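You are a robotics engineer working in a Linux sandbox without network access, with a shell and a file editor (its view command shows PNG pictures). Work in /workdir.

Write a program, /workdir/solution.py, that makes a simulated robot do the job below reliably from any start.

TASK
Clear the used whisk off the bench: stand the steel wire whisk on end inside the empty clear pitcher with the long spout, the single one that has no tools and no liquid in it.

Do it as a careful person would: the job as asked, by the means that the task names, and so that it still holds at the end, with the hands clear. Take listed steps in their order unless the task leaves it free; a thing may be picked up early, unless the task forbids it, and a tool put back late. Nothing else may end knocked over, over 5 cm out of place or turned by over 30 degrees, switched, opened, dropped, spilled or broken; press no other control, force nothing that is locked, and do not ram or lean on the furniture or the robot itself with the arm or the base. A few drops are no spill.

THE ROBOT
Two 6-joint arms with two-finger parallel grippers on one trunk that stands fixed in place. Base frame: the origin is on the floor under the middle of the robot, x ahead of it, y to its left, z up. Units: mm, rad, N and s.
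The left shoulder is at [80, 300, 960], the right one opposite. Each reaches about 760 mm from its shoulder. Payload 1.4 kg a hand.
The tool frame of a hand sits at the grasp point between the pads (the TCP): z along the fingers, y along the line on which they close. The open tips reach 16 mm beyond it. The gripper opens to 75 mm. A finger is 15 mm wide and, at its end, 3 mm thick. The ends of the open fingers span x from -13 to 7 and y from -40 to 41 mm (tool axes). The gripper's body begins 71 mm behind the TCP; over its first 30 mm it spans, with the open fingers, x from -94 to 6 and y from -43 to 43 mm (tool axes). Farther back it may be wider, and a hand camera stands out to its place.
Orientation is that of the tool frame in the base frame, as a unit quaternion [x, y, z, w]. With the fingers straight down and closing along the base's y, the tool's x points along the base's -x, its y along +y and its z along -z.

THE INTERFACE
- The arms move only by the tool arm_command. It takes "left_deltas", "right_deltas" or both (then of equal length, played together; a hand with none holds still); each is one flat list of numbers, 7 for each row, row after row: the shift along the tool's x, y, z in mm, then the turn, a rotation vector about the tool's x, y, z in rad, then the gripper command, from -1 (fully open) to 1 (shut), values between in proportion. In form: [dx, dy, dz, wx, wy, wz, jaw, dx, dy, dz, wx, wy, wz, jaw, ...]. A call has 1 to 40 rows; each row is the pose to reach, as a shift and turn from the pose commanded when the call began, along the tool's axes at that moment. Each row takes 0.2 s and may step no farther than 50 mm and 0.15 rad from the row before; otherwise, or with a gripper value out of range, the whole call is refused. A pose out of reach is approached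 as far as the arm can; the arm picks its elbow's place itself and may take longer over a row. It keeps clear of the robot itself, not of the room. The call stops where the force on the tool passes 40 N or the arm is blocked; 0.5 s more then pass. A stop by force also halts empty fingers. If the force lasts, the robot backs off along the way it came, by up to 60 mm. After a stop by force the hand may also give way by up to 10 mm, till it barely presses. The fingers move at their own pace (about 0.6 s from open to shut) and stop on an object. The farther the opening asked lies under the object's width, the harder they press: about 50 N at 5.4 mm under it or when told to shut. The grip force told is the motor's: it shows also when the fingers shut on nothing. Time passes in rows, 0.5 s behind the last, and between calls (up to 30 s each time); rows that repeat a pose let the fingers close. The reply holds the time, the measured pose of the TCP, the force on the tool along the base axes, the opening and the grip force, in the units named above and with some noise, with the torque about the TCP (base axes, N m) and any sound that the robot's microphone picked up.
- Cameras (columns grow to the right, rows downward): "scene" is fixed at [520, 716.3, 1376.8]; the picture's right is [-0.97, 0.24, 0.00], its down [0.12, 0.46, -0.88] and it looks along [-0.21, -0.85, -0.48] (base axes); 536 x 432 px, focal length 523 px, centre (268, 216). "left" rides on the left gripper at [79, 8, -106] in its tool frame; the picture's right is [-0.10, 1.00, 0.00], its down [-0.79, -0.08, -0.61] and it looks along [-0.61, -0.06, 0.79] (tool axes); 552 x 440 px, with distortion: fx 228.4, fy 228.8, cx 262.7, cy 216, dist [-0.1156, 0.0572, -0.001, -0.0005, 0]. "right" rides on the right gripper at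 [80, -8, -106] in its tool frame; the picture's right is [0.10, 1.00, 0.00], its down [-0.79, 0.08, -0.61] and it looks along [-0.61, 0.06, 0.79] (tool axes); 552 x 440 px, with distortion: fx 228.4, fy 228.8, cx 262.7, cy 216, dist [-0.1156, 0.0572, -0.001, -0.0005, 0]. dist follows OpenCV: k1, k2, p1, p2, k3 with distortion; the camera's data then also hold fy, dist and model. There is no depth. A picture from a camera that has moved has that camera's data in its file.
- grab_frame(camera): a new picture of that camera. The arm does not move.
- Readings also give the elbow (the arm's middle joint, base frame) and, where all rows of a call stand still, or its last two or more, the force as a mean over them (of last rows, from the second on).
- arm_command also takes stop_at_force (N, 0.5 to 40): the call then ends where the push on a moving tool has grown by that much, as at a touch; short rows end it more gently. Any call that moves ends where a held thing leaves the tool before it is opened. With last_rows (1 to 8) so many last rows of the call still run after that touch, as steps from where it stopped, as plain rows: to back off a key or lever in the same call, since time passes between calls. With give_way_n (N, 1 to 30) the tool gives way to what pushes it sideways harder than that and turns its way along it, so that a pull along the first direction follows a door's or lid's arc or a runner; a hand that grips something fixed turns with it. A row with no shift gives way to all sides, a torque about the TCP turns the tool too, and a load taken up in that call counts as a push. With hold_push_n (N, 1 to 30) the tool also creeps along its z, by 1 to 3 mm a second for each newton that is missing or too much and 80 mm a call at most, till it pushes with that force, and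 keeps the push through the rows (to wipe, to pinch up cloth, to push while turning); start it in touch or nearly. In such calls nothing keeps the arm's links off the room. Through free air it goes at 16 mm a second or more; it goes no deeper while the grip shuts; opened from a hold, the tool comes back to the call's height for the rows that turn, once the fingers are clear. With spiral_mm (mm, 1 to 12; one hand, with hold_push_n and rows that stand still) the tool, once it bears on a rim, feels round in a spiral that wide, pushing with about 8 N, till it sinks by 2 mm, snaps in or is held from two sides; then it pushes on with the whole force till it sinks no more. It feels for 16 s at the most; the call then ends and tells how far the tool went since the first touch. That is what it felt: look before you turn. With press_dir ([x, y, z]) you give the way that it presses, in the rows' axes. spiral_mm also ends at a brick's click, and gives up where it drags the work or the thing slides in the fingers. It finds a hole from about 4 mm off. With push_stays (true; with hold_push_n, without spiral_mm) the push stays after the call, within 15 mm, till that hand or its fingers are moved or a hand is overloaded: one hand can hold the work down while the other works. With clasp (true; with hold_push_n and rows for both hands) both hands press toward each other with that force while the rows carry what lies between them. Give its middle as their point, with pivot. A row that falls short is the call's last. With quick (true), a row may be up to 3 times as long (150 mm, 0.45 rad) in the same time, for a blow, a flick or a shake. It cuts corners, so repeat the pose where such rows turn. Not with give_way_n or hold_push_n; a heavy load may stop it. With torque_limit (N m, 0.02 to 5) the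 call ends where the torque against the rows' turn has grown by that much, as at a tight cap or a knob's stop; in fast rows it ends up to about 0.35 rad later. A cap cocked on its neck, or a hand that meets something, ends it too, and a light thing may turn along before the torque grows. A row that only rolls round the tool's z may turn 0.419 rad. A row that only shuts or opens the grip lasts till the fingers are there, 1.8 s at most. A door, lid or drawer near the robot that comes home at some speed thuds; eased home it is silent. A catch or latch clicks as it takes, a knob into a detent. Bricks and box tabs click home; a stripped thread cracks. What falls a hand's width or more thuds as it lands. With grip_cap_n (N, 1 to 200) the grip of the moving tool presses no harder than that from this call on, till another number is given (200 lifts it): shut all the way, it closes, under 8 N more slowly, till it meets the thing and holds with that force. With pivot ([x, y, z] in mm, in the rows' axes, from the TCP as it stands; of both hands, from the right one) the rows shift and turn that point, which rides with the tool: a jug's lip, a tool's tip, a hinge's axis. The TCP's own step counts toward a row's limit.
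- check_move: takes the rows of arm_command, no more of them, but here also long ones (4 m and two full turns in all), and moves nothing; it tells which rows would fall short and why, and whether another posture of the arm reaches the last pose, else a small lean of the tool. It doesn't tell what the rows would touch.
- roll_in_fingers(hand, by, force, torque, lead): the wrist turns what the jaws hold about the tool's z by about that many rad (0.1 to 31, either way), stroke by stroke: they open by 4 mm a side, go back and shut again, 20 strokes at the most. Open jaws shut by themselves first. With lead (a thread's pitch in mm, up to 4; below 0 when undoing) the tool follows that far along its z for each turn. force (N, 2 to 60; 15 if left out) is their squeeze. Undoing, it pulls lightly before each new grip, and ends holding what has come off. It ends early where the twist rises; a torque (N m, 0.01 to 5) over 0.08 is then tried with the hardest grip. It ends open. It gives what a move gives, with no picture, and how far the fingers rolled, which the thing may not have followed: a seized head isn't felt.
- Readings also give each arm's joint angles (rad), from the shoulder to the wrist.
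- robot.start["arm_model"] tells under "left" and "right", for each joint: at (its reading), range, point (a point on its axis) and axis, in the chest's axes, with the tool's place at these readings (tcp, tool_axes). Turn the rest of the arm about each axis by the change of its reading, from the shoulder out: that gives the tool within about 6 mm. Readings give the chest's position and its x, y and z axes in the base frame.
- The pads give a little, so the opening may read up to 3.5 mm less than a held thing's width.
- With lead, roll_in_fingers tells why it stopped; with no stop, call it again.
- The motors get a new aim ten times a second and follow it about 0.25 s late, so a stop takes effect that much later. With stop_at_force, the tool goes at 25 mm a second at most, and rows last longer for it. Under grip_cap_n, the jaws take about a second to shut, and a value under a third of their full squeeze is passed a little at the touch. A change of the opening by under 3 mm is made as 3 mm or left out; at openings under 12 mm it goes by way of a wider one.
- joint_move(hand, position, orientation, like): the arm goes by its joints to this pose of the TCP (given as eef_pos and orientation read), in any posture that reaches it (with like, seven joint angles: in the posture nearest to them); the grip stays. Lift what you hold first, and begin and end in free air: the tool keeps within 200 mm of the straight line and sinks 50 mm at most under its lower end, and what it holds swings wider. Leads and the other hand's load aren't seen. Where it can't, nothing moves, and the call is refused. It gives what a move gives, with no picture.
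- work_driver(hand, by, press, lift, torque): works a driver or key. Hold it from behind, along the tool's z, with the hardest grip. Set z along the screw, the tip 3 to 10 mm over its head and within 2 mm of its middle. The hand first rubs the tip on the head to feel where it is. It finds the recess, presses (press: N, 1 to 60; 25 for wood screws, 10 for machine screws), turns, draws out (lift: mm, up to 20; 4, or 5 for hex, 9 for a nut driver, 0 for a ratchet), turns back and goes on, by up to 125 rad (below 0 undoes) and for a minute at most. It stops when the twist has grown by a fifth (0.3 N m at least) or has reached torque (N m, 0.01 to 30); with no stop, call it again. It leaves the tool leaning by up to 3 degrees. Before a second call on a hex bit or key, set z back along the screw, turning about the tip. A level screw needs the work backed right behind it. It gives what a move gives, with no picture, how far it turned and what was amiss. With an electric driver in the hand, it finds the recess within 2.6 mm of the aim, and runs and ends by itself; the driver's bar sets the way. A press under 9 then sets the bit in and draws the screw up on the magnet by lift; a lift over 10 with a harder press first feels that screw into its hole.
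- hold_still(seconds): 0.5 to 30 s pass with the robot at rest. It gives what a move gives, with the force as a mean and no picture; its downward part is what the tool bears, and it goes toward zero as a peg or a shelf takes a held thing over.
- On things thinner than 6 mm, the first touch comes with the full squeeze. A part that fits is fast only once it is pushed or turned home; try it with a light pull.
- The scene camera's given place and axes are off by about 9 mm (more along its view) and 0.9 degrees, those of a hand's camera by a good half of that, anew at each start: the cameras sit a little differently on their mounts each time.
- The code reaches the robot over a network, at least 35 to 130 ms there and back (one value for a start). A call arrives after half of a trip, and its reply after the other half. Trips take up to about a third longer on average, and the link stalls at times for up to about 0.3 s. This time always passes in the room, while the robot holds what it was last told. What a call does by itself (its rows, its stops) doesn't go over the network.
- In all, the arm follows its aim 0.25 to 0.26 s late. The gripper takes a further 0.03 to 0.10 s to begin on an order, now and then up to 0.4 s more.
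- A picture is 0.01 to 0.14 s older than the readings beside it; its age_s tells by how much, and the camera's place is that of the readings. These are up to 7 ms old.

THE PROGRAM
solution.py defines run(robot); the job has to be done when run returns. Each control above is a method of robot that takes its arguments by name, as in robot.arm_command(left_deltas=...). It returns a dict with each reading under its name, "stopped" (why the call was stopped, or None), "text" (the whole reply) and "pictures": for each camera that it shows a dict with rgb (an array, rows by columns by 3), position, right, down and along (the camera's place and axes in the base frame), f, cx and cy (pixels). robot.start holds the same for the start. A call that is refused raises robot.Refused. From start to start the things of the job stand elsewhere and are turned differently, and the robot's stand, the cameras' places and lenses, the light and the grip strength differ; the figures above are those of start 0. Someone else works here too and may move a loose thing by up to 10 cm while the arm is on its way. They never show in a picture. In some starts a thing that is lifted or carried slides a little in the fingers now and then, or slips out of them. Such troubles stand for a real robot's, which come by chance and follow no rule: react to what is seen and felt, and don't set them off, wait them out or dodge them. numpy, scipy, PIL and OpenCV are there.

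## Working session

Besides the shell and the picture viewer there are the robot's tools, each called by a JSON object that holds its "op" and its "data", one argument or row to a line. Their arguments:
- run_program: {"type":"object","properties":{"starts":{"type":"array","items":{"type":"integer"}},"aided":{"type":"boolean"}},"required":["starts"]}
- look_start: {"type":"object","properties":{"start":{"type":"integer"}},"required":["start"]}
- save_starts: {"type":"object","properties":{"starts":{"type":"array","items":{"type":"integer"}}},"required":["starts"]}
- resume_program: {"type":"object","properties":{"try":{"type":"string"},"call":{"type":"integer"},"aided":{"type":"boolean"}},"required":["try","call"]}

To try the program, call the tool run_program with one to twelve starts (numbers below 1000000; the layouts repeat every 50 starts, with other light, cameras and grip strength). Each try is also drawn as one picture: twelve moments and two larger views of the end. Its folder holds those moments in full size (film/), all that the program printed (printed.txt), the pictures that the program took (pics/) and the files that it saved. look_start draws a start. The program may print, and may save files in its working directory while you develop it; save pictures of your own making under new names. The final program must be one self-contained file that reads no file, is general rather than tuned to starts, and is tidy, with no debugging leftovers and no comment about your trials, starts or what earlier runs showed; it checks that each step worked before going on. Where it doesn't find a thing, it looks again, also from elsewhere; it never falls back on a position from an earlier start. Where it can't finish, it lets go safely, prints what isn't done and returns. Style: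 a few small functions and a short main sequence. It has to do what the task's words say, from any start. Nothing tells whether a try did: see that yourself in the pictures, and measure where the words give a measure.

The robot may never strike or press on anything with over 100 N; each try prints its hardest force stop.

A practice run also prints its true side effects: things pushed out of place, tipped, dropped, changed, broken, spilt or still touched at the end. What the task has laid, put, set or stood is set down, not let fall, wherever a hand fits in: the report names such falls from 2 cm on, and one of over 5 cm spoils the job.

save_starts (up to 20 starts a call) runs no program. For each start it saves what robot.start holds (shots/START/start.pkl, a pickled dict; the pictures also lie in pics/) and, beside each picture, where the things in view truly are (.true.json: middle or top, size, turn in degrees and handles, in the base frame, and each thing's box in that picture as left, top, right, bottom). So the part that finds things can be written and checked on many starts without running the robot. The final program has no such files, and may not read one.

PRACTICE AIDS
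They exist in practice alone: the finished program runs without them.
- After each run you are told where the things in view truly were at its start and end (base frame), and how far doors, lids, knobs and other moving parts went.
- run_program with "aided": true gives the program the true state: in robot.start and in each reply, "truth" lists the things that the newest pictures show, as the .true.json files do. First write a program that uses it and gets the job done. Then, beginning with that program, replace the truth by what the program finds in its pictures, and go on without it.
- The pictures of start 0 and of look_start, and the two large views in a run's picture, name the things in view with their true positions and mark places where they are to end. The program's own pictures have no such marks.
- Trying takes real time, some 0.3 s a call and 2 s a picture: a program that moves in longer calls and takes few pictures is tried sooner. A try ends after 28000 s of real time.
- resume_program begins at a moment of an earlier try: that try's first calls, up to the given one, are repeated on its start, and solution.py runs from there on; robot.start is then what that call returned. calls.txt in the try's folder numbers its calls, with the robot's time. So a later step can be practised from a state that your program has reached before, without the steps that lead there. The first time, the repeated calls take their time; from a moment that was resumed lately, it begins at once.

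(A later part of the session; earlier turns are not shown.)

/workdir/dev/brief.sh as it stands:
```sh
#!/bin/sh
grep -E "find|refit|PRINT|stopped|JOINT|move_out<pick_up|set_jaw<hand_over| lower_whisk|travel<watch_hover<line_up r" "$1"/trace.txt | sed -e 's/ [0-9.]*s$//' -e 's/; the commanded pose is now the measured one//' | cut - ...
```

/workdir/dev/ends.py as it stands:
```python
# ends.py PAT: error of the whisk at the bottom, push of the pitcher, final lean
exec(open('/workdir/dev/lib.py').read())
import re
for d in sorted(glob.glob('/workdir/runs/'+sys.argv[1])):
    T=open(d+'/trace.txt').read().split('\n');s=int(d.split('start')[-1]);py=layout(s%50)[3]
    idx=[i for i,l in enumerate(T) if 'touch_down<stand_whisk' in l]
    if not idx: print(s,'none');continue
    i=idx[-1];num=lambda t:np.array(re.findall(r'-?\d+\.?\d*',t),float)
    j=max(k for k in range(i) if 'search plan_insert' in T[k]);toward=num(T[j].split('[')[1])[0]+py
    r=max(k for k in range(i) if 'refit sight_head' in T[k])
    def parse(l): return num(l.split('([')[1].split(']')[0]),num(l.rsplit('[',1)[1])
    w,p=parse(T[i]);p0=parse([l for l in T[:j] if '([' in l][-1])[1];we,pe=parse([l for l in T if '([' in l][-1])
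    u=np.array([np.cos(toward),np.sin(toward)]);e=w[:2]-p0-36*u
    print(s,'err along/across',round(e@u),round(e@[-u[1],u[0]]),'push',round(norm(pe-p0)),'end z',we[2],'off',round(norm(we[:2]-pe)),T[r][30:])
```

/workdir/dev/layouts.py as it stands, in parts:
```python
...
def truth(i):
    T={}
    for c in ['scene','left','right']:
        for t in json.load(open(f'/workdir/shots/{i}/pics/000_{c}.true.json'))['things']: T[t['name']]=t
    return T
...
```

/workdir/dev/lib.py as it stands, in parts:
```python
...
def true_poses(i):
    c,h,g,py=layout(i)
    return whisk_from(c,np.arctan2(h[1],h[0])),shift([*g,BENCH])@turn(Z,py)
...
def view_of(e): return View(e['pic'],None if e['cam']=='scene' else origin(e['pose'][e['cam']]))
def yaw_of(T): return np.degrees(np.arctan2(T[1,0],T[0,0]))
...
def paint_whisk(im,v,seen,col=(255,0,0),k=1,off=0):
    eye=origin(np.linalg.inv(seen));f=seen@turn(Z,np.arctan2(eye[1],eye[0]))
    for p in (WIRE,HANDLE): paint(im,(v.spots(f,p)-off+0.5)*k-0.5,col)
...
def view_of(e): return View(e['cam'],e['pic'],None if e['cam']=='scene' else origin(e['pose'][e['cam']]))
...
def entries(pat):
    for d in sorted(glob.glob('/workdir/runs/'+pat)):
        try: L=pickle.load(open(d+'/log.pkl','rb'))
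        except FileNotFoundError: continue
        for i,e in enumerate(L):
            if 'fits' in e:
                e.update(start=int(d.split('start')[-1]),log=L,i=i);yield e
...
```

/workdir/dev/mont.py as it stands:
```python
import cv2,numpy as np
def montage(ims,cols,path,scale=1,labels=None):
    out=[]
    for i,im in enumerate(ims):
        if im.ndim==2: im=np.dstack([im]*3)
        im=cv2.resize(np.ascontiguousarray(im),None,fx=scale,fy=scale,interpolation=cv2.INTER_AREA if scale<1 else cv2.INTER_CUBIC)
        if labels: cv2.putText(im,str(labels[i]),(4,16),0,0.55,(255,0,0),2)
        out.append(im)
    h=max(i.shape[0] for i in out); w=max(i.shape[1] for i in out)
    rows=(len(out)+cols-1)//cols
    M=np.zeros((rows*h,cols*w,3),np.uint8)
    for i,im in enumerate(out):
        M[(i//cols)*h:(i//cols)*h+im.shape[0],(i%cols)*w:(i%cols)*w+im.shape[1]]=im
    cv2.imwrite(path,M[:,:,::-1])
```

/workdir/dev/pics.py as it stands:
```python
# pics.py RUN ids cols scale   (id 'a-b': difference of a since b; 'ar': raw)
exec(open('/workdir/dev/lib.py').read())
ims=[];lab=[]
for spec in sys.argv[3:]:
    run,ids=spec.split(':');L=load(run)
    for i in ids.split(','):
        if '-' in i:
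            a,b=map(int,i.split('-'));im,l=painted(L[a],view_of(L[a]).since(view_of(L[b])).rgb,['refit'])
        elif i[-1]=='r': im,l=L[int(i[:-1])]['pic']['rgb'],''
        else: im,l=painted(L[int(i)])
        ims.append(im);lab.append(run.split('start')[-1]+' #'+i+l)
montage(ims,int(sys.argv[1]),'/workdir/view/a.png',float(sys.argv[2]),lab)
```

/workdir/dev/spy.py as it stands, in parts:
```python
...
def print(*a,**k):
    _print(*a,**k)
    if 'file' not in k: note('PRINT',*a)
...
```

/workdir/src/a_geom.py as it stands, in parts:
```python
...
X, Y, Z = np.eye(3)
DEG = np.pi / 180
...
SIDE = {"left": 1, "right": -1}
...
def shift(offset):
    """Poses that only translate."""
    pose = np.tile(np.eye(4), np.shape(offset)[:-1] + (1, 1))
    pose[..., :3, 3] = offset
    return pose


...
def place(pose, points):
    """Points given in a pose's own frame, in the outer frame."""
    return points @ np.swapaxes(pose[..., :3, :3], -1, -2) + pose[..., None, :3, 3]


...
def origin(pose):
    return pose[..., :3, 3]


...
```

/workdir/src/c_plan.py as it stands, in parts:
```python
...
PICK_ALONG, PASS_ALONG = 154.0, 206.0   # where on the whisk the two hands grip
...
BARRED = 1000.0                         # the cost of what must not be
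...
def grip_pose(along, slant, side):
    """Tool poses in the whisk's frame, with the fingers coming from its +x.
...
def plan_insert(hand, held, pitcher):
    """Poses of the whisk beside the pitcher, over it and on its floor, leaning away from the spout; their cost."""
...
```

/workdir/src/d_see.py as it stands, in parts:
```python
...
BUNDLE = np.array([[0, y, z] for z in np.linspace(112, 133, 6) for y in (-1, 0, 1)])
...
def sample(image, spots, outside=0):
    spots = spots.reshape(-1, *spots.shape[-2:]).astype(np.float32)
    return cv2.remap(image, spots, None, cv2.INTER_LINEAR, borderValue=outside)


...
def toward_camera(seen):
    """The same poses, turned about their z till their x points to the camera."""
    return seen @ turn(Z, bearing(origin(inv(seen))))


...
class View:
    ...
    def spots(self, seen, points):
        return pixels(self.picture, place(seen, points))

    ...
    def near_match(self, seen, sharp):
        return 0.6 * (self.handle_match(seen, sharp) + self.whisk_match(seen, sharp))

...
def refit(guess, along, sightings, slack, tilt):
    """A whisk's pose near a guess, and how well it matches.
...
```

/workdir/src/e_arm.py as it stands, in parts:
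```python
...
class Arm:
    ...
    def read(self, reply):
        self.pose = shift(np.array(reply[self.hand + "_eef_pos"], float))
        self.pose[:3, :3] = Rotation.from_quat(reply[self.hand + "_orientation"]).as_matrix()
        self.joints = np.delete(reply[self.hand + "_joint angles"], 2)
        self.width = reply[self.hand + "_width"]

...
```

View /workdir/view/a.png

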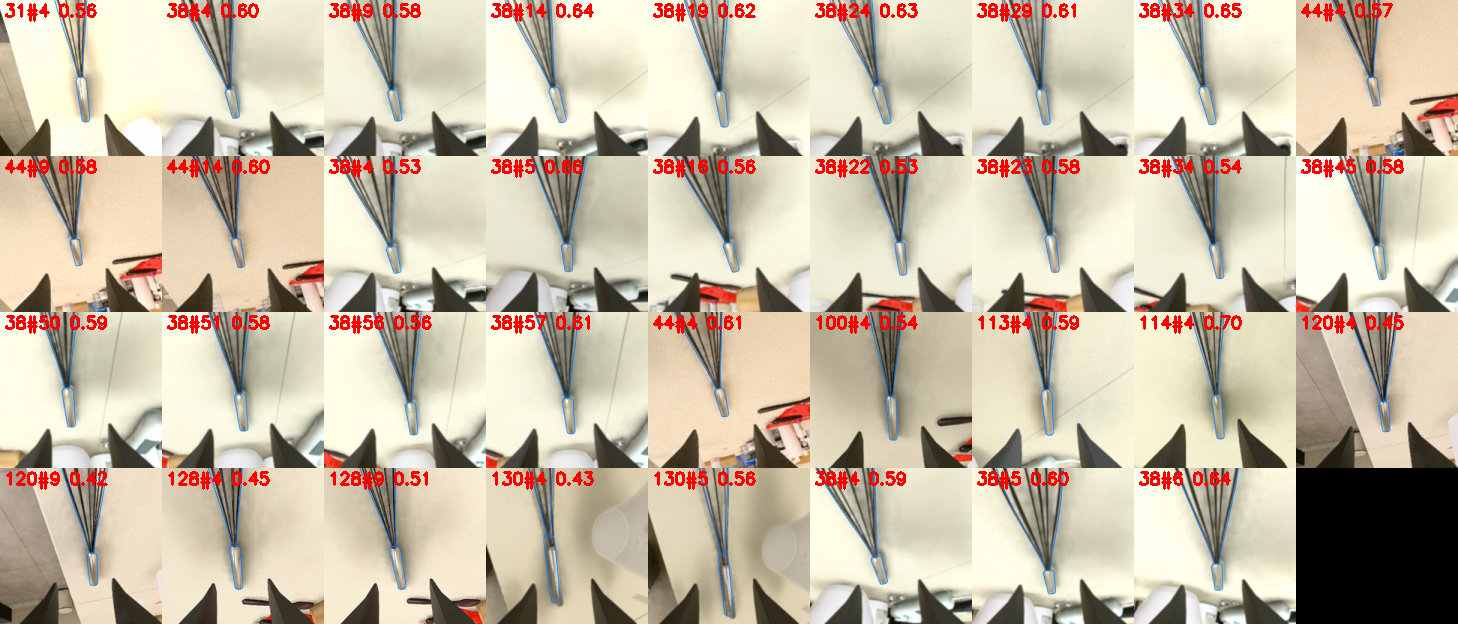

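{"op": "run_program", "data": {
  "starts": [126,38,106,120,128,116,42,33],
  "aided": true
}}

```text
start 126: the program ran to its end; ended at 314 s after 227 calls; force stops 0; side effects: none; picture: runs/017_start126/film.png
truly, at the start (base frame, mm): whisk middle [449.0, 410.0, 912.0], turned 114.0 degrees; tall pitcher top [459.0, 55.0, 904.0], turned 56.0 degrees; batter jug middle [465.0, 870.0, 980.0], turned -70.0 degrees
truly, at the end (base frame, mm): whisk middle [431.0, 16.0, 1014.0], turned -131.0 degrees; tall pitcher top [459.0, 55.0, 904.0], turned 56.0 degrees; long spout pitcher middle [468.0, 69.0, 974.0], turned 56.0 degrees
Setback: the whisk left the left hand
Setback: the whisk left the left hand
Setback: the whisk left the left hand
The whisk stands in the pitcher.

start 38: the program ran to its end; ended at 167 s after 124 calls; force stops 0; side effects: none; picture: runs/017_start38/film.png
truly, at the start (base frame, mm): whisk middle [591.0, 90.0, 912.0], turned 35.0 degrees; tall pitcher top [562.0, -270.0, 904.0], turned -149.0 degrees; batter jug middle [465.0, 620.0, 980.0], turned -70.0 degrees; long spout pitcher middle [547.0, -279.0, 974.0], turned -149.0 degrees; infrared thermometer middle [710.0, 390.0, 916.0], turned -78.0 degrees
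truly, at the end (base frame, mm): whisk middle [570.0, -222.0, 1015.0], turned 100.0 degrees; tall pitcher top [563.0, -270.0, 904.0], turned -149.0 degrees; long spout pitcher middle [548.0, -279.0, 974.0], turned -149.0 degrees; batter jug middle [465.0, 620.0, 980.0], turned -70.0 degrees
truly, parts that move: blender button slides from 0 (shut) to 2 (open) mm: -0 at the start, -0 to -0 on the way, -0 at the end; thermometer button slides from 0 (shut) to 2 (open) mm: -0 at the start, -0 to -0 on the way, -0 at the end
Setback: the whisk left the left hand
The whisk stands in the pitcher.

start 106: the program ran to its end; ended at 353 s after 239 calls; force stops 0; side effects: none; picture: runs/017_start106/film.png
truly, at the start (base frame, mm): whisk middle [587.0, 281.0, 912.0], turned 100.0 degrees; tall pitcher top [672.0, -254.0, 904.0], turned -173.0 degrees; long spout pitcher middle [655.0, -256.0, 974.0], turned -173.0 degrees; batter jug middle [615.0, 670.0, 980.0], turned -70.0 degrees
truly, at the end (base frame, mm): whisk middle [692.0, -210.0, 1015.0], turned 72.0 degrees; tall pitcher top [672.0, -254.0, 904.0], turned -173.0 degrees; long spout pitcher middle [655.0, -256.0, 974.0], turned -173.0 degrees
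truly, parts that move: blender button slides from 0 (shut) to 2 (open) mm: -0 at the start, -0 to -0 on the way, -0 at the end; thermometer button slides from 0 (shut) to 2 (open) mm: -0 at the start, -0 to -0 on the way, -0 at the end
Setback: the whisk's handle is not under the hand
Setback: no clear pose within reach to stand the whisk in the pitcher
Setback: no clear pose within reach to stand the whisk in the pitcher
The whisk stands in the pitcher.

start 120: the program ran to its end; ended at 173 s after 123 calls; force stops 0; side effects: none; picture: runs/017_start120/film.png
truly, at the start (base frame, mm): whisk middle [522.0, 29.0, 912.0], turned -86.0 degrees; tall pitcher top [710.0, -100.0, 904.0], turned 0.0 degrees; long spout pitcher middle [727.0, -100.0, 974.0], turned 0.0 degrees
truly, at the end (base frame, mm): whisk middle [662.0, -100.0, 1015.0], turned -175.0 degrees; tall pitcher top [710.0, -100.0, 904.0], turned 0.0 degrees
truly, parts that move: mister head slides from 0 (shut) to 7 (open) mm: -0 at the start, -0 to -0 on the way, -0 at the end
Setback: the whisk left the left hand
The whisk stands in the pitcher.

start 128: the program ran to its end; ended at 128 s after 88 calls; force stops 0; side effects: none; picture: runs/017_start128/film.png
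truly, at the start (base frame, mm): whisk middle [514.0, 224.0, 912.0], turned -59.0 degrees; tall pitcher top [566.0, -191.0, 904.0], turned -97.0 degrees; long spout pitcher middle [564.0, -208.0, 974.0], turned -97.0 degrees; colour cup middle [650.0, -560.0, 939.0], turned -90.0 degrees
truly, at the end (base frame, mm): whisk middle [584.0, -146.0, 1017.0], turned 88.0 degrees; tall pitcher top [566.0, -191.0, 904.0], turned -97.0 degrees; long spout pitcher middle [564.0, -208.0, 974.0], turned -97.0 degrees
truly, parts that move: blender button slides from 0 (shut) to 2 (open) mm: -0 at the start, -0 to -0 on the way, -0 at the end; scoop release wire turns from 0 (shut) to 2 (open) degrees: -0 at the start, -0 to -0 on the way, -0 at the end
The whisk stands in the pitcher.

start 116: the program ran to its end; ended at 140 s after 97 calls; force stops 0; side effects: none; picture: runs/017_start116/film.png
truly, at the start (base frame, mm): whisk middle [572.0, 93.0, 912.0], turned -109.0 degrees; tall pitcher top [618.0, -205.0, 904.0], turned 140.0 degrees; long spout pitcher middle [605.0, -194.0, 974.0], turned 140.0 degrees
truly, at the end (base frame, mm): whisk middle [636.0, -258.0, 1017.0], turned -71.0 degrees; tall pitcher top [619.0, -211.0, 904.0], turned 140.0 degrees; long spout pitcher middle [606.0, -201.0, 974.0], turned 140.0 degrees
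truly, parts that move: blender button slides from 0 (shut) to 2 (open) mm: -0 at the start, -0 to -0 on the way, -0 at the end
The whisk stands in the pitcher.

start 42: the program ran to its end; ended at 179 s after 126 calls; force stops 0; side effects: none; picture: runs/017_start42/film.png
truly, at the start (base frame, mm): whisk middle [384.0, 198.0, 912.0], turned 107.0 degrees; tall pitcher top [524.0, -75.0, 904.0], turned -165.0 degrees; long spout pitcher middle [508.0, -79.0, 974.0], turned -165.0 degrees; colour cup middle [650.0, -560.0, 939.0], turned -90.0 degrees
truly, at the end (base frame, mm): whisk middle [567.0, -99.0, 1017.0], turned -45.0 degrees; tall pitcher top [524.0, -75.0, 904.0], turned -165.0 degrees; long spout pitcher middle [508.0, -79.0, 974.0], turned -165.0 degrees
truly, parts that move: scoop release wire turns from 0 (shut) to 2 (open) degrees: -0 at the start, -0 to -0 on the way, -0 at the end
Setback: the whisk left the left hand
The whisk stands in the pitcher.

start 33: the program ran to its end; ended at 160 s after 112 calls; force stops 0; side effects: none; picture: runs/017_start33/film.png
truly, at the start (base frame, mm): whisk middle [478.0, 211.0, 912.0], turned 105.0 degrees; tall pitcher top [461.0, -97.0, 904.0], turned 169.0 degrees; long spout pitcher middle [444.0, -94.0, 974.0], turned 169.0 degrees; colour cup middle [650.0, -560.0, 939.0], turned -90.0 degrees
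truly, at the end (base frame, mm): whisk middle [509.0, -85.0, 1016.0], turned 24.0 degrees; tall pitcher top [461.0, -97.0, 904.0], turned 168.0 degrees; long spout pitcher middle [445.0, -93.0, 974.0], turned 168.0 degrees
truly, parts that move: blender button slides from 0 (shut) to 2 (open) mm: -0 at the start, -0 to -0 on the way, -0 at the end; mister head slides from 0 (shut) to 7 (open) mm: -0 at the start, -0 to -0 on the way, -0 at the end
The whisk stands in the pitcher.
```

```bash
cd /workdir; dev/brief.sh runs/017_start106 | grep -v "find #.*whisk" | head -70; grep "search plan_insert" runs/017_start106/trace.txt | cut -c1-80
```

```text
  find #0 scene pitcher 0.59 err [ 8. 26.] 1
  refit aim_at_handle near_match [4] 0.38 [0.44] shift [ -0. -18.  -1.] tilt [-0.  7.]
  refit aim_at_handle near_match [5] 0.48 [0.51] shift [ -3.   3. -16.] tilt [1. 4.]
  refit aim_at_handle near_match [6] 0.59 [0.62] shift [-1. 15.  1.] tilt [-3.  1.]
  refit aim_at_handle near_match [7] 0.42 [0.49] shift [  5. -24.  11.] tilt [ 6. -0.]
PRINT Setback: the whisk's handle is not under the hand
  find #8 scene pitcher 0.59 err [ 8. 26.] 1
  refit aim_at_handle near_match [12] 0.50 [0.51] shift [  2. -12.  -5.] tilt [-0.  2.]
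72.8 move_out<pick_up l [576. 302. 982.] F [9. 0. 2.] w 9.5  ([575.0, 289.0, 958.0], 100.0) [-16.  -6.  30.] [ 672. -254.]
  find #13 scene pitcher 0.60 err [ 8. 26.] 1
  refit sight_handle handle_match [14] 0.64 [0.66] shift [-11.  14.   8.] tilt [-7. -3.]
  refit sight_handle handle_match [15] 0.66 [0.7] shift [-10.   9.   9.] tilt [ -5. -10.]
  refit sight_handle handle_match [16] 0.67 [0.69] shift [-7.  7.  9.] tilt [-6. -7.]
97.3 set_jaw<hand_over r [ 614.  121. 1117.] F [-6. -4.  1.] w 13.2  ([667.0, 151.0, 1049.0], -146.0)  [ 672. -254.]
  find #17 scene pitcher 0.59 err [ 8. 26.] 0
110.3 travel<watch_hover<line_up r [ 521. -285. 1284.] F [-1. -0.  0.] w 13.2  ([552.0, -285.0, 1204.0], 179.0) [  1. -12.  -1.] [ 672. -254.]
  find #20 left pitcher 0.54 err [-3. 20.] 5
  find #21 scene pitcher 0.62 err [ 8. 27.] 1
  refit line_up head_match [20, 21] 1.34 [0.64 0.74] shift [-24.  -6.   2.] tilt [2. 8.]
PRINT Setback: no clear pose within reach to stand the whisk in the pitcher
  find #22 scene pitcher 0.58 err [ 9. 28.] 1
  refit aim_at_handle near_match [26] 0.65 [0.68] shift [13. 10.  5.] tilt [ 3. -2.]
181.7 move_out<pick_up r [581. -30. 954.] F [12.  9.  1.] w 13.2  ([627.0, -58.0, 938.0], 150.0) [-10.  -0.  -9.] [ 672. -254.]
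  find #27 scene pitcher 0.58 err [ 9. 28.] 1
  refit sight_handle handle_match [28] 0.69 [0.72] shift [-2. -7. 24.] tilt [-5. -6.]
  refit sight_handle handle_match [29] 0.70 [0.73] shift [-1. -4. 26.] tilt [-5. -6.]
  refit sight_handle handle_match [30] 0.79 [0.82] shift [ 0. -3. 26.] tilt [-3. -7.]
202.8 set_jaw<hand_over l [ 558.  -13. 1073.] F [-3.  0.  0.] w 13.9  ([660.0, -33.0, 1009.0], 163.0)  [ 672. -254.]
  find #31 scene pitcher 0.60 err [ 9. 27.] 1
PRINT Setback: no clear pose within reach to stand the whisk in the pitcher
  find #32 scene pitcher 0.58 err [ 9. 27.] 1
  refit aim_at_handle near_match [36] 0.60 [0.61] shift [1. 8. 5.] tilt [-3. -1.]
265.4 move_out<pick_up l [617. 102. 969.] F [13. -6.  3.] w 13.0  ([643.0, 137.0, 932.0], -140.0) [-31.  12.   3.] [ 672. -254.]
  find #37 scene pitcher 0.59 err [ 9. 27.] 1
  refit sight_handle handle_match [38] 0.64 [0.67] shift [-22.   4.  -7.] tilt [ 1. -8.]
  refit sight_handle handle_match [39] 0.76 [0.81] shift [-24.   2.  -9.] tilt [ -4. -11.]
  refit sight_handle handle_match [40] 0.69 [0.73] shift [-21.   5.  -7.] tilt [ -2. -11.]
287.4 set_jaw<hand_over r [ 584.  125. 1066.] F [-2. -1. -0.] w 13.7  ([660.0, 146.0, 1018.0], -162.0)  [ 672. -254.]
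  find #41 scene pitcher 0.62 err [ 8. 26.] 0
300.6 travel<watch_hover<line_up r [ 534. -287. 1291.] F [-4.  1. -5.] w 13.7  ([556.0, -290.0, 1205.0], 168.0) [ 9. -1. -1.] [ 672. -254.]
  find #44 left pitcher 0.56 err [-3. 18.] 4
  find #45 scene pitcher 0.59 err [ 9. 28.] 1
  refit line_up head_match [44, 45] 1.42 [0.79 0.71] shift [-10.   3.  -5.] tilt [-13.  12.]
  find #46 scene pitcher 0.59 err [ 9. 28.] 1
320.3 travel<watch_hover<line_up r [ 529. -305. 1292.] F [1. 0. 4.] w 13.7  ([547.0, -281.0, 1207.0], -134.0) [ 7.  7. -1.] [ 672. -254.]
  find #49 left pitcher 0.28 err [ 5. 43.] 8
  find #50 scene pitcher 0.59 err [ 8. 26.] 0
  refit line_up head_match [44, 50] 1.57 [0.76 0.84] shift [  8. -15.   4.] tilt [-5.  6.]
look #51 scene lower_whisk [ 740. -754. 1317.]
  find #51 scene pitcher 0.54 err [ 8. 26.] 0
  find #52 scene pitcher 0.54 err [ 8. 26.] 1
PRINT The whisk stands in the pitcher.
  search plan_insert 2.28 [ 4.67 -0.16  0.35]
  search plan_insert 16108.16 [ 4.71 -0.91  0.44]
  search plan_insert 2.28 [ 4.65 -0.17  0.34]
  search plan_insert 16122.91 [ 4.71 -0.91  0.5 ]
  search plan_insert 4.98 [ 4.71 -1.9   0.36]
  search plan_insert 12920.41 [ 4.69 -1.81  0.24]
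  search plan_insert 2.29 [ 4.66 -0.16  0.34]
  search plan_insert 16261.84 [ 4.71 -0.91  0.44]
  search plan_insert 16403.70 [4.71 2.55 0.46]
  search plan_insert 2.30 [ 4.67 -0.16  0.35]
  search plan_insert 16239.25 [ 4.71 -0.9   0.44]
  search plan_insert 1.82 [4.41 2.42 0.29]
  search plan_insert 2.43 [ 4.69 -3.82  0.36]
  search plan_insert 2.43 [4.69 2.47 0.35]
  search plan_insert 1.70 [ 4.43 -3.66  0.29]
```

```bash
cd /workdir; sed -i "s/touch_down<stand_whisk/touch_down<lower_whisk/; s/refit sight_head/refit line_up/" dev/ends.py; python dev/ends.py '017*'; for s in 126 38 116 33 42; do echo == $s; grep -E "refit line_up|find.*pitcher" runs/017_start$s/trace.txt | tail -14 | cut -c1-130; done
```

```text
106 err along/across -10 -7 push 0 end z 1015.0 off 48 , 50] 1.57 [0.76 0.84] shift [  8. -15.   4.] tilt [-5.  6.]
116 err along/across 10 0 push 7 end z 1017.0 off 49 , 18] 1.33 [0.49 0.92] shift [ 22. -31.  16.] tilt [-4. -3.]
120 err along/across 1 -3 push 0 end z 1015.0 off 48 , 21] 1.28 [0.72 0.58] shift [ -4. -15.  -2.] tilt [-1. -4.]
126 err along/across 1 3 push 0 end z 1014.0 off 47 , 46] 1.63 [0.82 0.84] shift [ -8.  -2. -25.] tilt [2. 1.]
128 err along/across 7 -14 push 0 end z 1017.0 off 48 , 13] 1.55 [0.92 0.66] shift [ -9.  -3. -22.] tilt [-3. -1.]
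33 err along/across 5 10 push 1 end z 1016.0 off 49 , 22] 1.63 [0.8  0.86] shift [-17. -13. -12.] tilt [-2. -2.]
38 err along/across -1 -10 push 1 end z 1015.0 off 49 , 21] 1.32 [0.91 0.47] shift [-18.   8.  29.] tilt [-1.  1.]
42 err along/across 4 6 push 0 end z 1017.0 off 49 , 22] 1.92 [0.95 0.98] shift [ 9.  1. -2.] tilt [-3. -0.]
== 126
  find #36 left pitcher 0.26 err [13. -3.] 2 0.5s
  find #37 scene pitcher 0.76 err [-5. 12.] 0 0.5s
  refit line_up head_match [37] 0.86 [0.9] shift [-15.   6. -22.] tilt [ 5. -4.]
  find #38 scene pitcher 0.77 err [-3. 12.] 0 0.6s
  find #41 left pitcher 0.34 err [42. -7.] 2 0.6s
  find #42 scene pitcher 0.74 err [-2. 13.] 0 0.6s
  refit line_up head_match [42] 0.85 [0.89] shift [-14.   5. -22.] tilt [ 4. -2.]
  find #43 scene pitcher 0.75 err [-4. 12.] 0 0.6s
  find #46 left pitcher 0.47 err [-24.   1.] 0 0.6s
  find #47 scene pitcher 0.76 err [-3. 12.] 0 0.5s
  refit line_up head_match [47, 46] 1.63 [0.82 0.84] shift [ -8.  -2. -25.] tilt [2. 1.]
  find #48 left pitcher 0.44 err [-25.   2.] 2 0.6s
  find #49 scene pitcher 0.68 err [ 0. 13.] 0 0.6s
  find #50 scene pitcher 0.66 err [-2. 12.] 1 0.6s
== 38
  find #0 scene pitcher 0.72 err [12. 17.] -3 1.9s
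  find #6 scene pitcher 0.72 err [11. 19.] -3 0.6s
  find #7 scene pitcher 0.72 err [11. 18.] -3 1.3s
  find #13 scene pitcher 0.71 err [11. 19.] -3 0.6s
  find #17 scene pitcher 0.73 err [11. 17.] -3 0.6s
  find #20 left pitcher 0.51 err [2. 5.] -1 0.5s
  find #21 scene pitcher 0.63 err [11. 18.] -3 0.5s
  refit line_up head_match [20, 21] 1.32 [0.91 0.47] shift [-18.   8.  29.] tilt [-1.  1.]
  find #22 left pitcher 0.41 err [ 0. -7.] 3 0.5s
  find #23 scene pitcher 0.27 err [-10. 151.] 138 0.5s
  find #24 scene pitcher 0.60 err [14. 13.] -3 0.5s
== 116
  find #0 scene pitcher 0.78 err [-15. -17.] 2 1.9s
  find #6 scene pitcher 0.84 err [-15. -17.] 2 0.6s
  find #10 scene pitcher 0.82 err [-14. -16.] 1 0.6s
  find #13 left pitcher 0.37 err [-33.  28.] 3 0.6s
  find #14 scene pitcher 0.29 err [-15. -16.] 2 0.6s
  refit line_up head_match [13] 0.67 [0.78] shift [ 25. -32.  28.] tilt [2. 0.]
  find #15 scene pitcher 0.27 err [-25.  75.] 17 0.6s
  find #18 left pitcher 0.44 err [17. -8.] 1 0.5s
  find #19 scene pitcher 0.25 err [ -6. -10.] 1 0.5s
  refit line_up head_match [13, 18] 1.33 [0.49 0.92] shift [ 22. -31.  16.] tilt [-4. -3.]
  find #20 left pitcher 0.42 err [ 20. -12.] -45 0.5s
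  find #21 scene pitcher 0.63 err [-11. -14.] 1 0.5s
== 33
  find #9 scene pitcher 0.54 err [-10.  -7.] 0 0.6s
  find #12 left pitcher 0.26 err [ -75. -126.] 7 0.6s
  find #13 scene pitcher 0.39 err [ 3. -9.] 0 0.6s
  find #14 scene pitcher 0.40 err [ 4. -9.] 0 0.6s
  find #17 left pitcher 0.48 err [-13.   5.] 1 0.6s
  find #18 scene pitcher 0.40 err [ 2. -9.] 0 0.6s
  refit line_up head_match [17] 0.86 [0.89] shift [  8. -20.  -9.] tilt [ 4. -4.]
  find #19 scene pitcher 0.41 err [ 1. -8.] 0 0.6s
  find #22 left pitcher 0.41 err [-13.   8.] -2 0.5s
  find #23 scene pitcher 0.44 err [-8. -7.] 0 0.5s
  refit line_up head_match [17, 22] 1.63 [0.8  0.86] shift [-17. -13. -12.] tilt [-2. -2.]
  find #24 left pitcher 0.58 err [-13.   8.] -2 0.6s
  find #25 scene pitcher 0.24 err [30. 17.] 178 0.5s
  find #26 scene pitcher 0.52 err [-12.  -7.] 1 0.5s
== 42
  find #0 scene pitcher 0.65 err [ 9. -2.] 0 2.0s
  find #5 scene pitcher 0.65 err [11. -3.] 0 1.6s
  find #10 scene pitcher 0.63 err [ 9. -2.] 0 0.6s
  find #14 scene pitcher 0.64 err [10. -2.] 0 0.6s
  find #17 left pitcher 0.40 err [-11.   8.] 4 0.5s
  find #18 scene pitcher 0.62 err [4. 1.] 0 0.5s
  refit line_up head_match [17] 0.96 [0.97] shift [ 4.  4. -1.] tilt [-5.  1.]
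  find #19 scene pitcher 0.59 err [ 8. -1.] 0 0.5s
  find #22 left pitcher 0.46 err [ 18. -10.] -7 0.5s
  find #23 scene pitcher 0.60 err [ 9. -2.] 0 0.5s
  refit line_up head_match [17, 22] 1.92 [0.95 0.98] shift [ 9.  1. -2.] tilt [-3. -0.]
  find #24 left pitcher 0.45 err [ 18. -10.] -23 0.6s
  find #25 scene pitcher 0.60 err [ 8. -1.] 0 0.5s
  find #26 scene pitcher 0.59 err [ 9. -2.] 0 0.5s
```

```bash
cd /workdir; cat dev/layouts.py | head -30; cat > dev/t_slant.py <<'EOF'
exec(open('/workdir/dev/lib.py').read())
for i in range(50):
    W,P=true_poses(i);out=[]
    for h in SIDE:
        cs=[plan_insert(h,inv(grip_pose(PASS_ALONG,s*DEG,1)@shift(11*Z)),P)[1] for s in (0,7,14,21,28,35,42)]
        out.append(' '.join('%4.1f'%c if c<BARRED else '   -' for c in cs))
    j=[t for t in truth(i) if t['name']=='batter jug']
    print('%2d'%i,origin(P)[:2].round(),'%4d'%yaw_of(P),'w',place(W,116*Z[None])[0,:2].round(),j and j[0]['centre'][0],'L',out[0],' R',out[1])
EOF
python dev/t_slant.py
```

```text
import json,numpy as np
def truth(i):
    T={}
    for c in ['scene','left','right']:
        for t in json.load(open(f'/workdir/shots/{i}/pics/000_{c}.true.json'))['things']: T[t['name']]=t
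    return T
def layout(i):
    T=truth(i); w=T['whisk']; a=np.radians(w['yaw'])
    if 'tall pitcher' in T: g=np.array(T['tall pitcher']['top'][:2]); py=np.radians(T['tall pitcher']['yaw'])
    else:
        p=T['long spout pitcher']; py=np.radians(p['yaw']); g=np.array(p['centre'][:2])-17*np.array([np.cos(py),np.sin(py)])
    return np.array(w['centre']),np.array([np.cos(a),np.sin(a),0]),g,pyTraceback (most recent call last):
  File "/workdir/dev/t_slant.py", line 7, in <module>
    j=[t for t in truth(i) if t['name']=='batter jug']
                              ~^^^^^^^^
TypeError: string indices must be integers, not 'str'
```

```bash
cd /workdir; sed -i "s/j=\[t for t in truth(i) if t\['name'\]=='batter jug'\]/j=[t for t in truth(i).values() if t['name']=='batter jug']/" dev/t_slant.py; python dev/t_slant.py
```

```text
 0 [ 493. -110.]  100 w [501. 196.] [] L  0.9  0.7  0.9  1.4  2.1  3.1  6.1  R  0.0  0.0  0.1  0.2  0.4  0.7  1.1
 1 [ 617. -296.]   15 w [603. 113.] 615.0 L    -    -    -    -    -    -    -  R  0.4  0.3  0.3  0.5  0.8  1.1  1.4
 2 [522. -95.]   40 w [474. 155.] [] L  0.2  0.3  0.5  0.8  1.3  1.7  3.4  R  0.3  0.2  0.1  0.3  0.5  0.8  1.1
 3 [560. -50.]    0 w [549. 247.] [] L  0.2  0.4  0.6  0.8  1.1  1.4  3.1  R  0.2  0.2  0.3  0.5  0.8  1.1  1.4
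 4 [ 560. -100.]    0 w [580. 166.] [] L  0.4  0.5  0.8  1.0  1.3  2.2  6.0  R  0.2  0.2  0.2  0.4  0.7  1.0  1.3
 5 [ 560. -250.]    0 w [475. 115.] 465.0 L  1.7  2.1  3.4  6.1    -    -    -  R  0.6  0.4  0.2  0.3  0.5  0.8  1.1
 6 [ 672. -254.] -173 w [587. 281.] 615.0 L    -    -    -    -    -    -    -  R  2.2  2.1  2.4  3.6  7.8    -    -
 7 [560.   0.]    0 w [455. 177.] [] L  0.2  0.2  0.4  0.6  0.9  1.2  1.8  R  0.2  0.2  0.4  0.6  0.9  1.2  1.8
 8 [568. -59.]  -99 w [558. 346.] [] L  0.3  0.4  0.6  0.9  1.2  1.8  4.3  R  0.6  0.4  0.4  0.7  1.1  1.8  2.6
 9 [560. -50.]    0 w [462. 160.] [] L  0.2  0.4  0.6  0.8  1.1  1.4  3.1  R  0.2  0.2  0.3  0.5  0.8  1.1  1.4
10 [560. -50.]    0 w [431. 197.] [] L  0.2  0.4  0.6  0.8  1.1  1.4  3.1  R  0.2  0.2  0.3  0.5  0.8  1.1  1.4
11 [558. -18.]   68 w [405. 204.] [] L  0.3  0.3  0.5  0.9  1.2  1.8  2.8  R  0.1  0.2  0.4  0.6  0.8  1.2  1.6
12 [ 460. -152.] -142 w [549.  51.] 465.0 L  0.3  0.4  0.6  1.0  1.3  1.8  3.3  R  1.5  1.0  0.6  0.2  0.3  0.7  1.4
13 [437. -51.]  160 w [493. 397.] 465.0 L  1.2  0.9  0.6  0.5  1.1  1.8  2.7  R  0.6  0.3  0.1  0.3  0.5  0.8  1.1
14 [ 542. -209.]  -13 w [466. 156.] [] L  1.0  1.1  1.3  1.8  4.0    -    -  R  0.2  0.1  0.1  0.3  0.5  0.7  1.0
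15 [456. -34.]  -57 w [508. 225.] [] L  0.3  0.2  0.2  0.3  0.6  0.9  1.2  R  0.1  0.0  0.1  0.3  0.5  0.8  1.4
16 [ 618. -205.]  140 w [572.  93.] [] L    -    -    -    -    -    -    -  R  0.7  0.5  0.4  0.8  1.3  2.0  2.9
17 [ 635. -269.]   13 w [562. 212.] 615.0 L    -    -    -    -    -    -    -  R  0.6  0.4  0.4  0.6  0.9  1.2  1.6
18 [529. -70.] -165 w [556. 248.] [] L  0.7  0.6  0.6  1.1  1.7  2.5  3.9  R  1.6  1.2  0.8  0.8  1.5  2.3  3.8
19 [515. -22.] -121 w [474. 248.] [] L  0.1  0.2  0.3  0.5  0.9  1.4  1.8  R  1.0  0.8  0.6  0.7  1.3  2.0  2.9
20 [ 710. -100.]    0 w [522.  29.] [] L  2.9  3.7  5.8    -    -    -    -  R  1.0  1.0  1.1  1.4  2.2  5.7    -
21 [ 543. -259.]  105 w [456. 230.] [] L  6.0    -    -    -    -    -    -  R  0.2  0.1  0.2  0.3  0.6  1.0  1.4
22 [553. -48.]   78 w [563. 326.] [] L  0.6  0.5  0.7  1.0  1.5  2.3  3.8  R  0.0  0.1  0.3  0.5  0.7  1.0  1.4
23 [ 560. -250.]    0 w [507. 145.] 465.0 L  1.7  2.1  3.4  6.1    -    -    -  R  0.6  0.4  0.2  0.3  0.5  0.8  1.1
24 [ 635. -209.]  141 w [674. 203.] [] L    -    -    -    -    -    -    -  R  0.7  0.5  0.5  1.0  1.6  2.4  3.4
25 [560. -50.]    0 w [446. 294.] [] L  0.2  0.4  0.6  0.8  1.1  1.4  3.1  R  0.2  0.2  0.3  0.5  0.8  1.1  1.4
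26 [459.  55.]   56 w [449. 410.] 465.0 L  0.1  0.0  0.1  0.2  0.5  0.7  1.4  R  0.4  0.3  0.2  0.4  0.6  0.9  1.3
27 [ 521. -283.]  -48 w [512. 255.] [] L  3.3  2.9  3.3  5.8    -    -    -  R  0.0  0.0  0.1  0.2  0.4  0.6  0.9
28 [ 566. -191.]  -97 w [514. 224.] [] L  0.9  1.1  1.5  2.2  4.7    -    -  R  0.3  0.2  0.3  0.5  0.8  1.1  1.5
29 [560.   0.]    0 w [520. 364.] 465.0 L  0.2  0.2  0.4  0.6  0.9  1.2  1.8  R  0.2  0.2  0.4  0.6  0.9  1.2  1.8
30 [522.  75.]   96 w [408.  90.] [] L  0.5  0.3  0.3  0.5  0.7  1.1  1.7  R  0.2  0.3  0.5  0.7  1.0  1.3  2.4
31 [560. -50.]    0 w [402. 105.] [] L  0.2  0.4  0.6  0.8  1.1  1.4  3.1  R  0.2  0.2  0.3  0.5  0.8  1.1  1.4
32 [ 523. -233.] -144 w [560. 103.] [] L  1.2  1.6  2.1  3.2  5.8    -    -  R  1.0  0.7  0.4  0.2  0.5  1.0  1.7
33 [461. -97.]  169 w [478. 211.] [] L  0.9  0.7  0.6  1.0  1.6  2.4  3.6  R  0.8  0.4  0.2  0.2  0.4  0.7  1.3
34 [516. -76.]  -53 w [483. 216.] [] L  0.6  0.5  0.5  0.7  1.0  1.3  2.1  R  0.0  0.0  0.1  0.3  0.6  0.9  1.5
35 [ 560. -250.]    0 w [463.  27.] 465.0 L  1.7  2.1  3.4  6.1    -    -    -  R  0.6  0.4  0.2  0.3  0.5  0.8  1.1
36 [ 476. -100.] -106 w [521. 316.] [] L  0.1  0.2  0.4  0.6  0.9  1.2  1.9  R  0.6  0.3  0.1  0.3  0.5  0.8  1.3
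37 [610. -50.]    0 w [468.  14.] [] L  0.5  0.6  0.8  1.1  1.4  2.9    -  R  0.4  0.4  0.5  0.8  1.0  1.4  2.7
38 [ 562. -270.] -149 w [591.  90.] 465.0 L  3.7  4.7  6.9    -    -    -    -  R  1.0  0.7  0.5  0.4  0.9  1.5  2.3
39 [560. -50.]    0 w [427. 112.] [] L  0.2  0.4  0.6  0.8  1.1  1.4  3.1  R  0.2  0.2  0.3  0.5  0.8  1.1  1.4
40 [610. -50.]    0 w [563. 437.] 515.0 L  0.5  0.6  0.8  1.1  1.4  2.9    -  R  0.4  0.4  0.5  0.8  1.0  1.4  2.7
41 [ 560. -250.]    0 w [436.  32.] 465.0 L  1.7  2.1  3.4  6.1    -    -    -  R  0.6  0.4  0.2  0.3  0.5  0.8  1.1
42 [524. -75.] -165 w [384. 198.] [] L  0.7  0.6  0.6  1.1  1.7  2.5  3.9  R  1.6  1.2  0.8  0.8  1.4  2.2  3.4
43 [560. -50.]    0 w [406. 158.] [] L  0.2  0.4  0.6  0.8  1.1  1.4  3.1  R  0.2  0.2  0.3  0.5  0.8  1.1  1.4
44 [ 593. -190.] -161 w [618. 151.] [] L  2.2  2.8  3.7  6.1    -    -    -  R  1.8  1.4  1.0  1.3  2.0  3.1  7.0
45 [520. -92.]    6 w [537. 282.] [] L  0.2  0.3  0.5  0.8  1.0  1.4  2.8  R  0.3  0.1  0.1  0.3  0.5  0.8  1.1
46 [ 689. -139.]   40 w [525.  80.] [] L  3.8  4.9  7.4    -    -    -    -  R  0.6  0.6  0.8  1.1  1.4  2.7  7.1
47 [560.   0.]    0 w [382. 339.] [] L  0.2  0.2  0.4  0.6  0.9  1.2  1.8  R  0.2  0.2  0.4  0.6  0.9  1.2  1.8
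48 [ 533. -161.]  166 w [473. 202.] [] L  1.6  1.7  2.3  3.4  6.8    -    -  R  0.9  0.6  0.4  0.3  0.7  1.3  2.1
49 [ 496. -119.] -131 w [469. 100.] [] L  0.2  0.3  0.5  0.9  1.3  1.8  3.3  R  1.1  0.7  0.4  0.3  0.5  1.1  1.8
```

```bash
cd /workdir; python dev/pics.py 5 0.58 017_start106:4,5,6,7,12; grep -E "aim_at_handle|plan_pick" runs/017_start106/trace.txt | head -24 | cut -c1-150
```

```text
  search plan_pick 3.92 [ 0.52 -0.26 -0.42]
  search plan_pick 16721.99 [-0.73 -0.73  0.64]
  search plan_pick 3.92 [ 0.52 -0.26 -0.49]
23.4 travel<go_over<aim_at_handle<pick_up l [592. 309. 983.] F [-2. -0. -0.] w 60.0  ([587.0, 281.0, 912.0], 100.0)  [ 672. -254.]
look #4 left aim_at_handle<pick_up [ 540.  423. 1031.]
  refit aim_at_handle near_match [4] 0.38 [0.44] shift [ -0. -18.  -1.] tilt [-0.  7.]
24.9 go_exactly<aim_at_handle<pick_up l [581. 304. 978.] F [6. 0. 2.] w 60.0  ([587.0, 281.0, 912.0], 100.0)  [ 672. -254.]
look #5 left aim_at_handle<pick_up [ 544.  424. 1025.]
  refit aim_at_handle near_match [5] 0.48 [0.51] shift [ -3.   3. -16.] tilt [1. 4.]
26.3 go_exactly<aim_at_handle<pick_up l [589. 294. 987.] F [-6. -0. -2.] w 60.0  ([587.0, 281.0, 912.0], 100.0)  [ 672. -254.]
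27.0 go_exactly<aim_at_handle<pick_up l [586. 291. 964.] F [13.  1.  4.] w 60.0  ([587.0, 281.0, 912.0], 100.0)  [ 672. -254.]
27.8 go_exactly<aim_at_handle<pick_up l [594. 291. 998.] F [-12.  -2.  -5.] w 60.0  ([587.0, 281.0, 912.0], 100.0)  [ 672. -254.]
look #6 left aim_at_handle<pick_up [ 566.  413. 1044.]
  refit aim_at_handle near_match [6] 0.59 [0.62] shift [-1. 15.  1.] tilt [-3.  1.]
  search plan_pick 5.31 [ 0.33 -0.36 -0.57]
29.6 travel<go_over<aim_at_handle<pick_up l [599. 285. 983.] F [9. 0. 3.] w 60.0  ([587.0, 281.0, 912.0], 100.0)  [ 672. -254.]
look #7 left aim_at_handle<pick_up [ 564.  395. 1052.]
  refit aim_at_handle near_match [7] 0.42 [0.49] shift [  5. -24.  11.] tilt [ 6. -0.]
31.2 go_exactly<aim_at_handle<pick_up l [575. 289. 984.] F [8. 0. 3.] w 60.0  ([587.0, 281.0, 912.0], 100.0)  [ 672. -254.]
32.0 go_exactly<aim_at_handle<pick_up l [571. 294. 977.] F [ 8. -1.  2.] w 60.0  ([587.0, 281.0, 912.0], 100.0)  [ 672. -254.]
32.7 go_exactly<aim_at_handle<pick_up l [573. 294. 986.] F [-4. -1. -2.] w 60.0  ([587.0, 281.0, 912.0], 100.0)  [ 672. -254.]
  search plan_pick 4.11 [ 0.36 -0.31 -0.62]
  search plan_pick 15699.86 [-0.49 -0.73 -0.67]
  search plan_pick 4.11 [ 0.36 -0.31 -0.17]
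```

View /workdir/view/a.png

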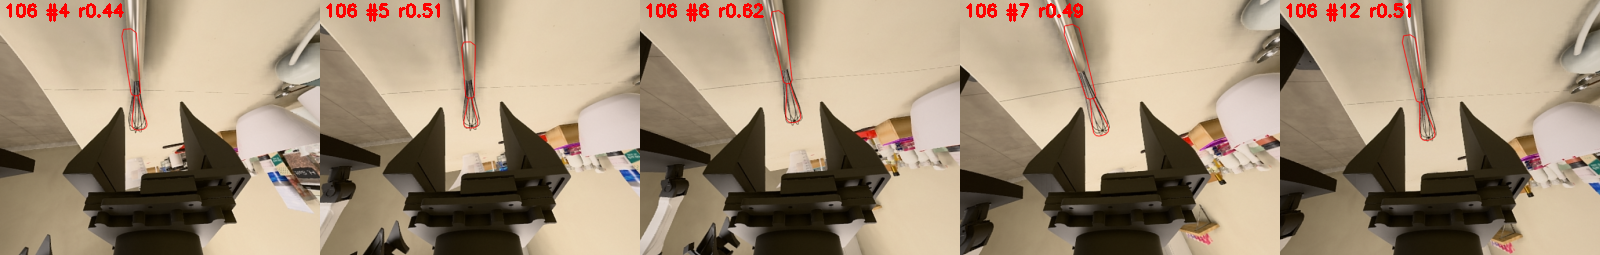

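```bash
cd /workdir; cat > dev/t_aim3.py <<'EOF'
exec(open('/workdir/dev/lib.py').read())
want_=set(sys.argv[2].split(',')) if len(sys.argv)>2 else None
ims=[];lab=[]
HP=np.array([[0,y,z] for z in np.linspace(139,160,6) for y in (-3,0,3)])
def mk(v,k):
    def m(seen,sharp):
        f=toward_camera(seen)
        b=np.minimum(sample(v.darkness,v.spots(f,BUNDLE)),0.5).mean(-1)
        h=np.minimum(sample(v.darkness,v.spots(f,HP)),0.5).mean(-1)
        return v.near_match(seen,sharp)+k*(b-h)
    return m
for e in entries(sys.argv[1]):
    if not e['tag'].startswith('aim_at_handle'): continue
    if want_ and '%d#%d'%(e['start'],e['i']) not in want_: continue
    f=[x for x in e['fits'] if x[0]=='refit'][0]
    name,guess,along,T,slack,tilt=f[4]
    if name!='near_match': continue
    v=view_of(e);im=e['pic']['rgb'].copy();out=[]
    for col,m,sl,ti in [((255,0,0),v.near_match,12,4),((0,160,0),v.near_match,18,6),((0,90,255),mk(v,.6),16,6)]:
        W,s=refit(guess,along,[(m,T)],sl,ti*DEG);paint_whisk(im,v,T@W,col);d=inv(guess)@W
        out.append('%.2f %s %s'%(s,(place(d,along*Z[None])[0]-along*Z).round(),np.degrees(d[:2,2]).round()))
    print(e['start'],e['i'],' | '.join(out))
    ims.append(im[0:260,150:390]);lab.append('%d#%d'%(e['start'],e['i']))
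montage(ims,6,'/workdir/view/a.png',1.1,lab)
EOF
python dev/t_aim3.py '01[2-7]*' '106#4,106#5,106#6,106#7,106#12,101#4,116#5,39#5,39#11,24#24,49#5,33#4,34#5,130#11'
```

```text
33 4 0.49 [-1. -9. -6.] [ 4. -2.] | 0.52 [  1.  -9. -18.] [ 8. -1.] | 0.76 [-7. -2. -4.] [2. 5.]
34 5 0.63 [ 2. -1.  1.] [3. 0.] | 0.56 [ 15.   4. -18.] [11.  1.] | 0.85 [ 2. -1.  1.] [ 2. -0.]
39 5 0.58 [ 6.  1. -3.] [2. 0.] | 0.64 [ 9.  6. 18.] [-0.  2.] | 0.89 [ 9.  6. 18.] [-2.  2.]
39 11 0.59 [21. -1. -7.] [ 4. -2.] | 0.62 [22. -1. -6.] [ 5. -1.] | 0.95 [12.  2.  7.] [-1. -0.]
24 24 0.51 [14. -4. 12.] [1. 5.] | 0.63 [ 8. -5. 22.] [-2.  2.] | 0.72 [-17.  -6.   7.] [-11.   2.]
49 5 0.50 [  7.  -8. -11.] [ 1. -1.] | 0.63 [ 8. -2.  2.] [-1.  4.] | 0.83 [ 7. -2.  2.] [-1.  4.]
101 4 0.59 [-2.  7. -6.] [-0.  0.] | 0.63 [ 0.  7. 12.] [-2.  2.] | 0.84 [ 7.  8. 25.] [4. 2.]
106 4 0.47 [ 5. -6. -6.] [2. 1.] | 0.48 [ 7. -6. -7.] [0. 1.] | 0.60 [ 4. -6. -6.] [-1.  3.]
116 5 0.46 [ -9.   4. -13.] [-0. -6.] | 0.40 [  9.  16. -13.] [ 5. -2.] | 0.51 [-5. 10.  7.] [-2. -1.]
130 11 0.62 [ 12. -11.   6.] [6. 1.] | 0.64 [ 13. -11.   6.] [6. 1.] | 0.69 [ 13. -11.   6.] [6. 1.]
106 4 0.38 [  3. -19.  -3.] [1. 8.] | 0.50 [-18.  -5.  12.] [-8. 13.] | 0.54 [  2. -24.   2.] [0. 6.]
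106 5 0.47 [ -3.   3. -16.] [1. 4.] | 0.48 [  1.   6. -13.] [1. 1.] | 0.60 [-3. -6.  4.] [-3. -2.]
106 6 0.52 [14. 10. -9.] [1. 1.] | 0.53 [14. 10. -9.] [1. 1.] | 0.66 [-5. 16. 10.] [-5.  1.]
106 7 0.42 [  5. -23.  11.] [ 6. -0.] | 0.46 [  8. -24.  13.] [ 7. -0.] | 0.51 [-24. -13.   9.] [-1.  5.]
106 12 0.50 [  2. -12.  -6.] [-0.  2.] | 0.50 [ 20. -16.   5.] [5. 1.] | 0.70 [-14.  -1.   9.] [-8.  6.]
116 5 0.45 [-4. -0. -1.] [-1. -7.] | 0.41 [16. 13.  1.] [ 4. -2.] | 0.50 [-9.  5.  7.] [-7. -5.]
33 4 0.50 [ 16. -12.  -5.] [2. 1.] | 0.64 [-7. -8. -3.] [1. 3.] | 0.74 [-7. -8. -2.] [-0.  3.]
```

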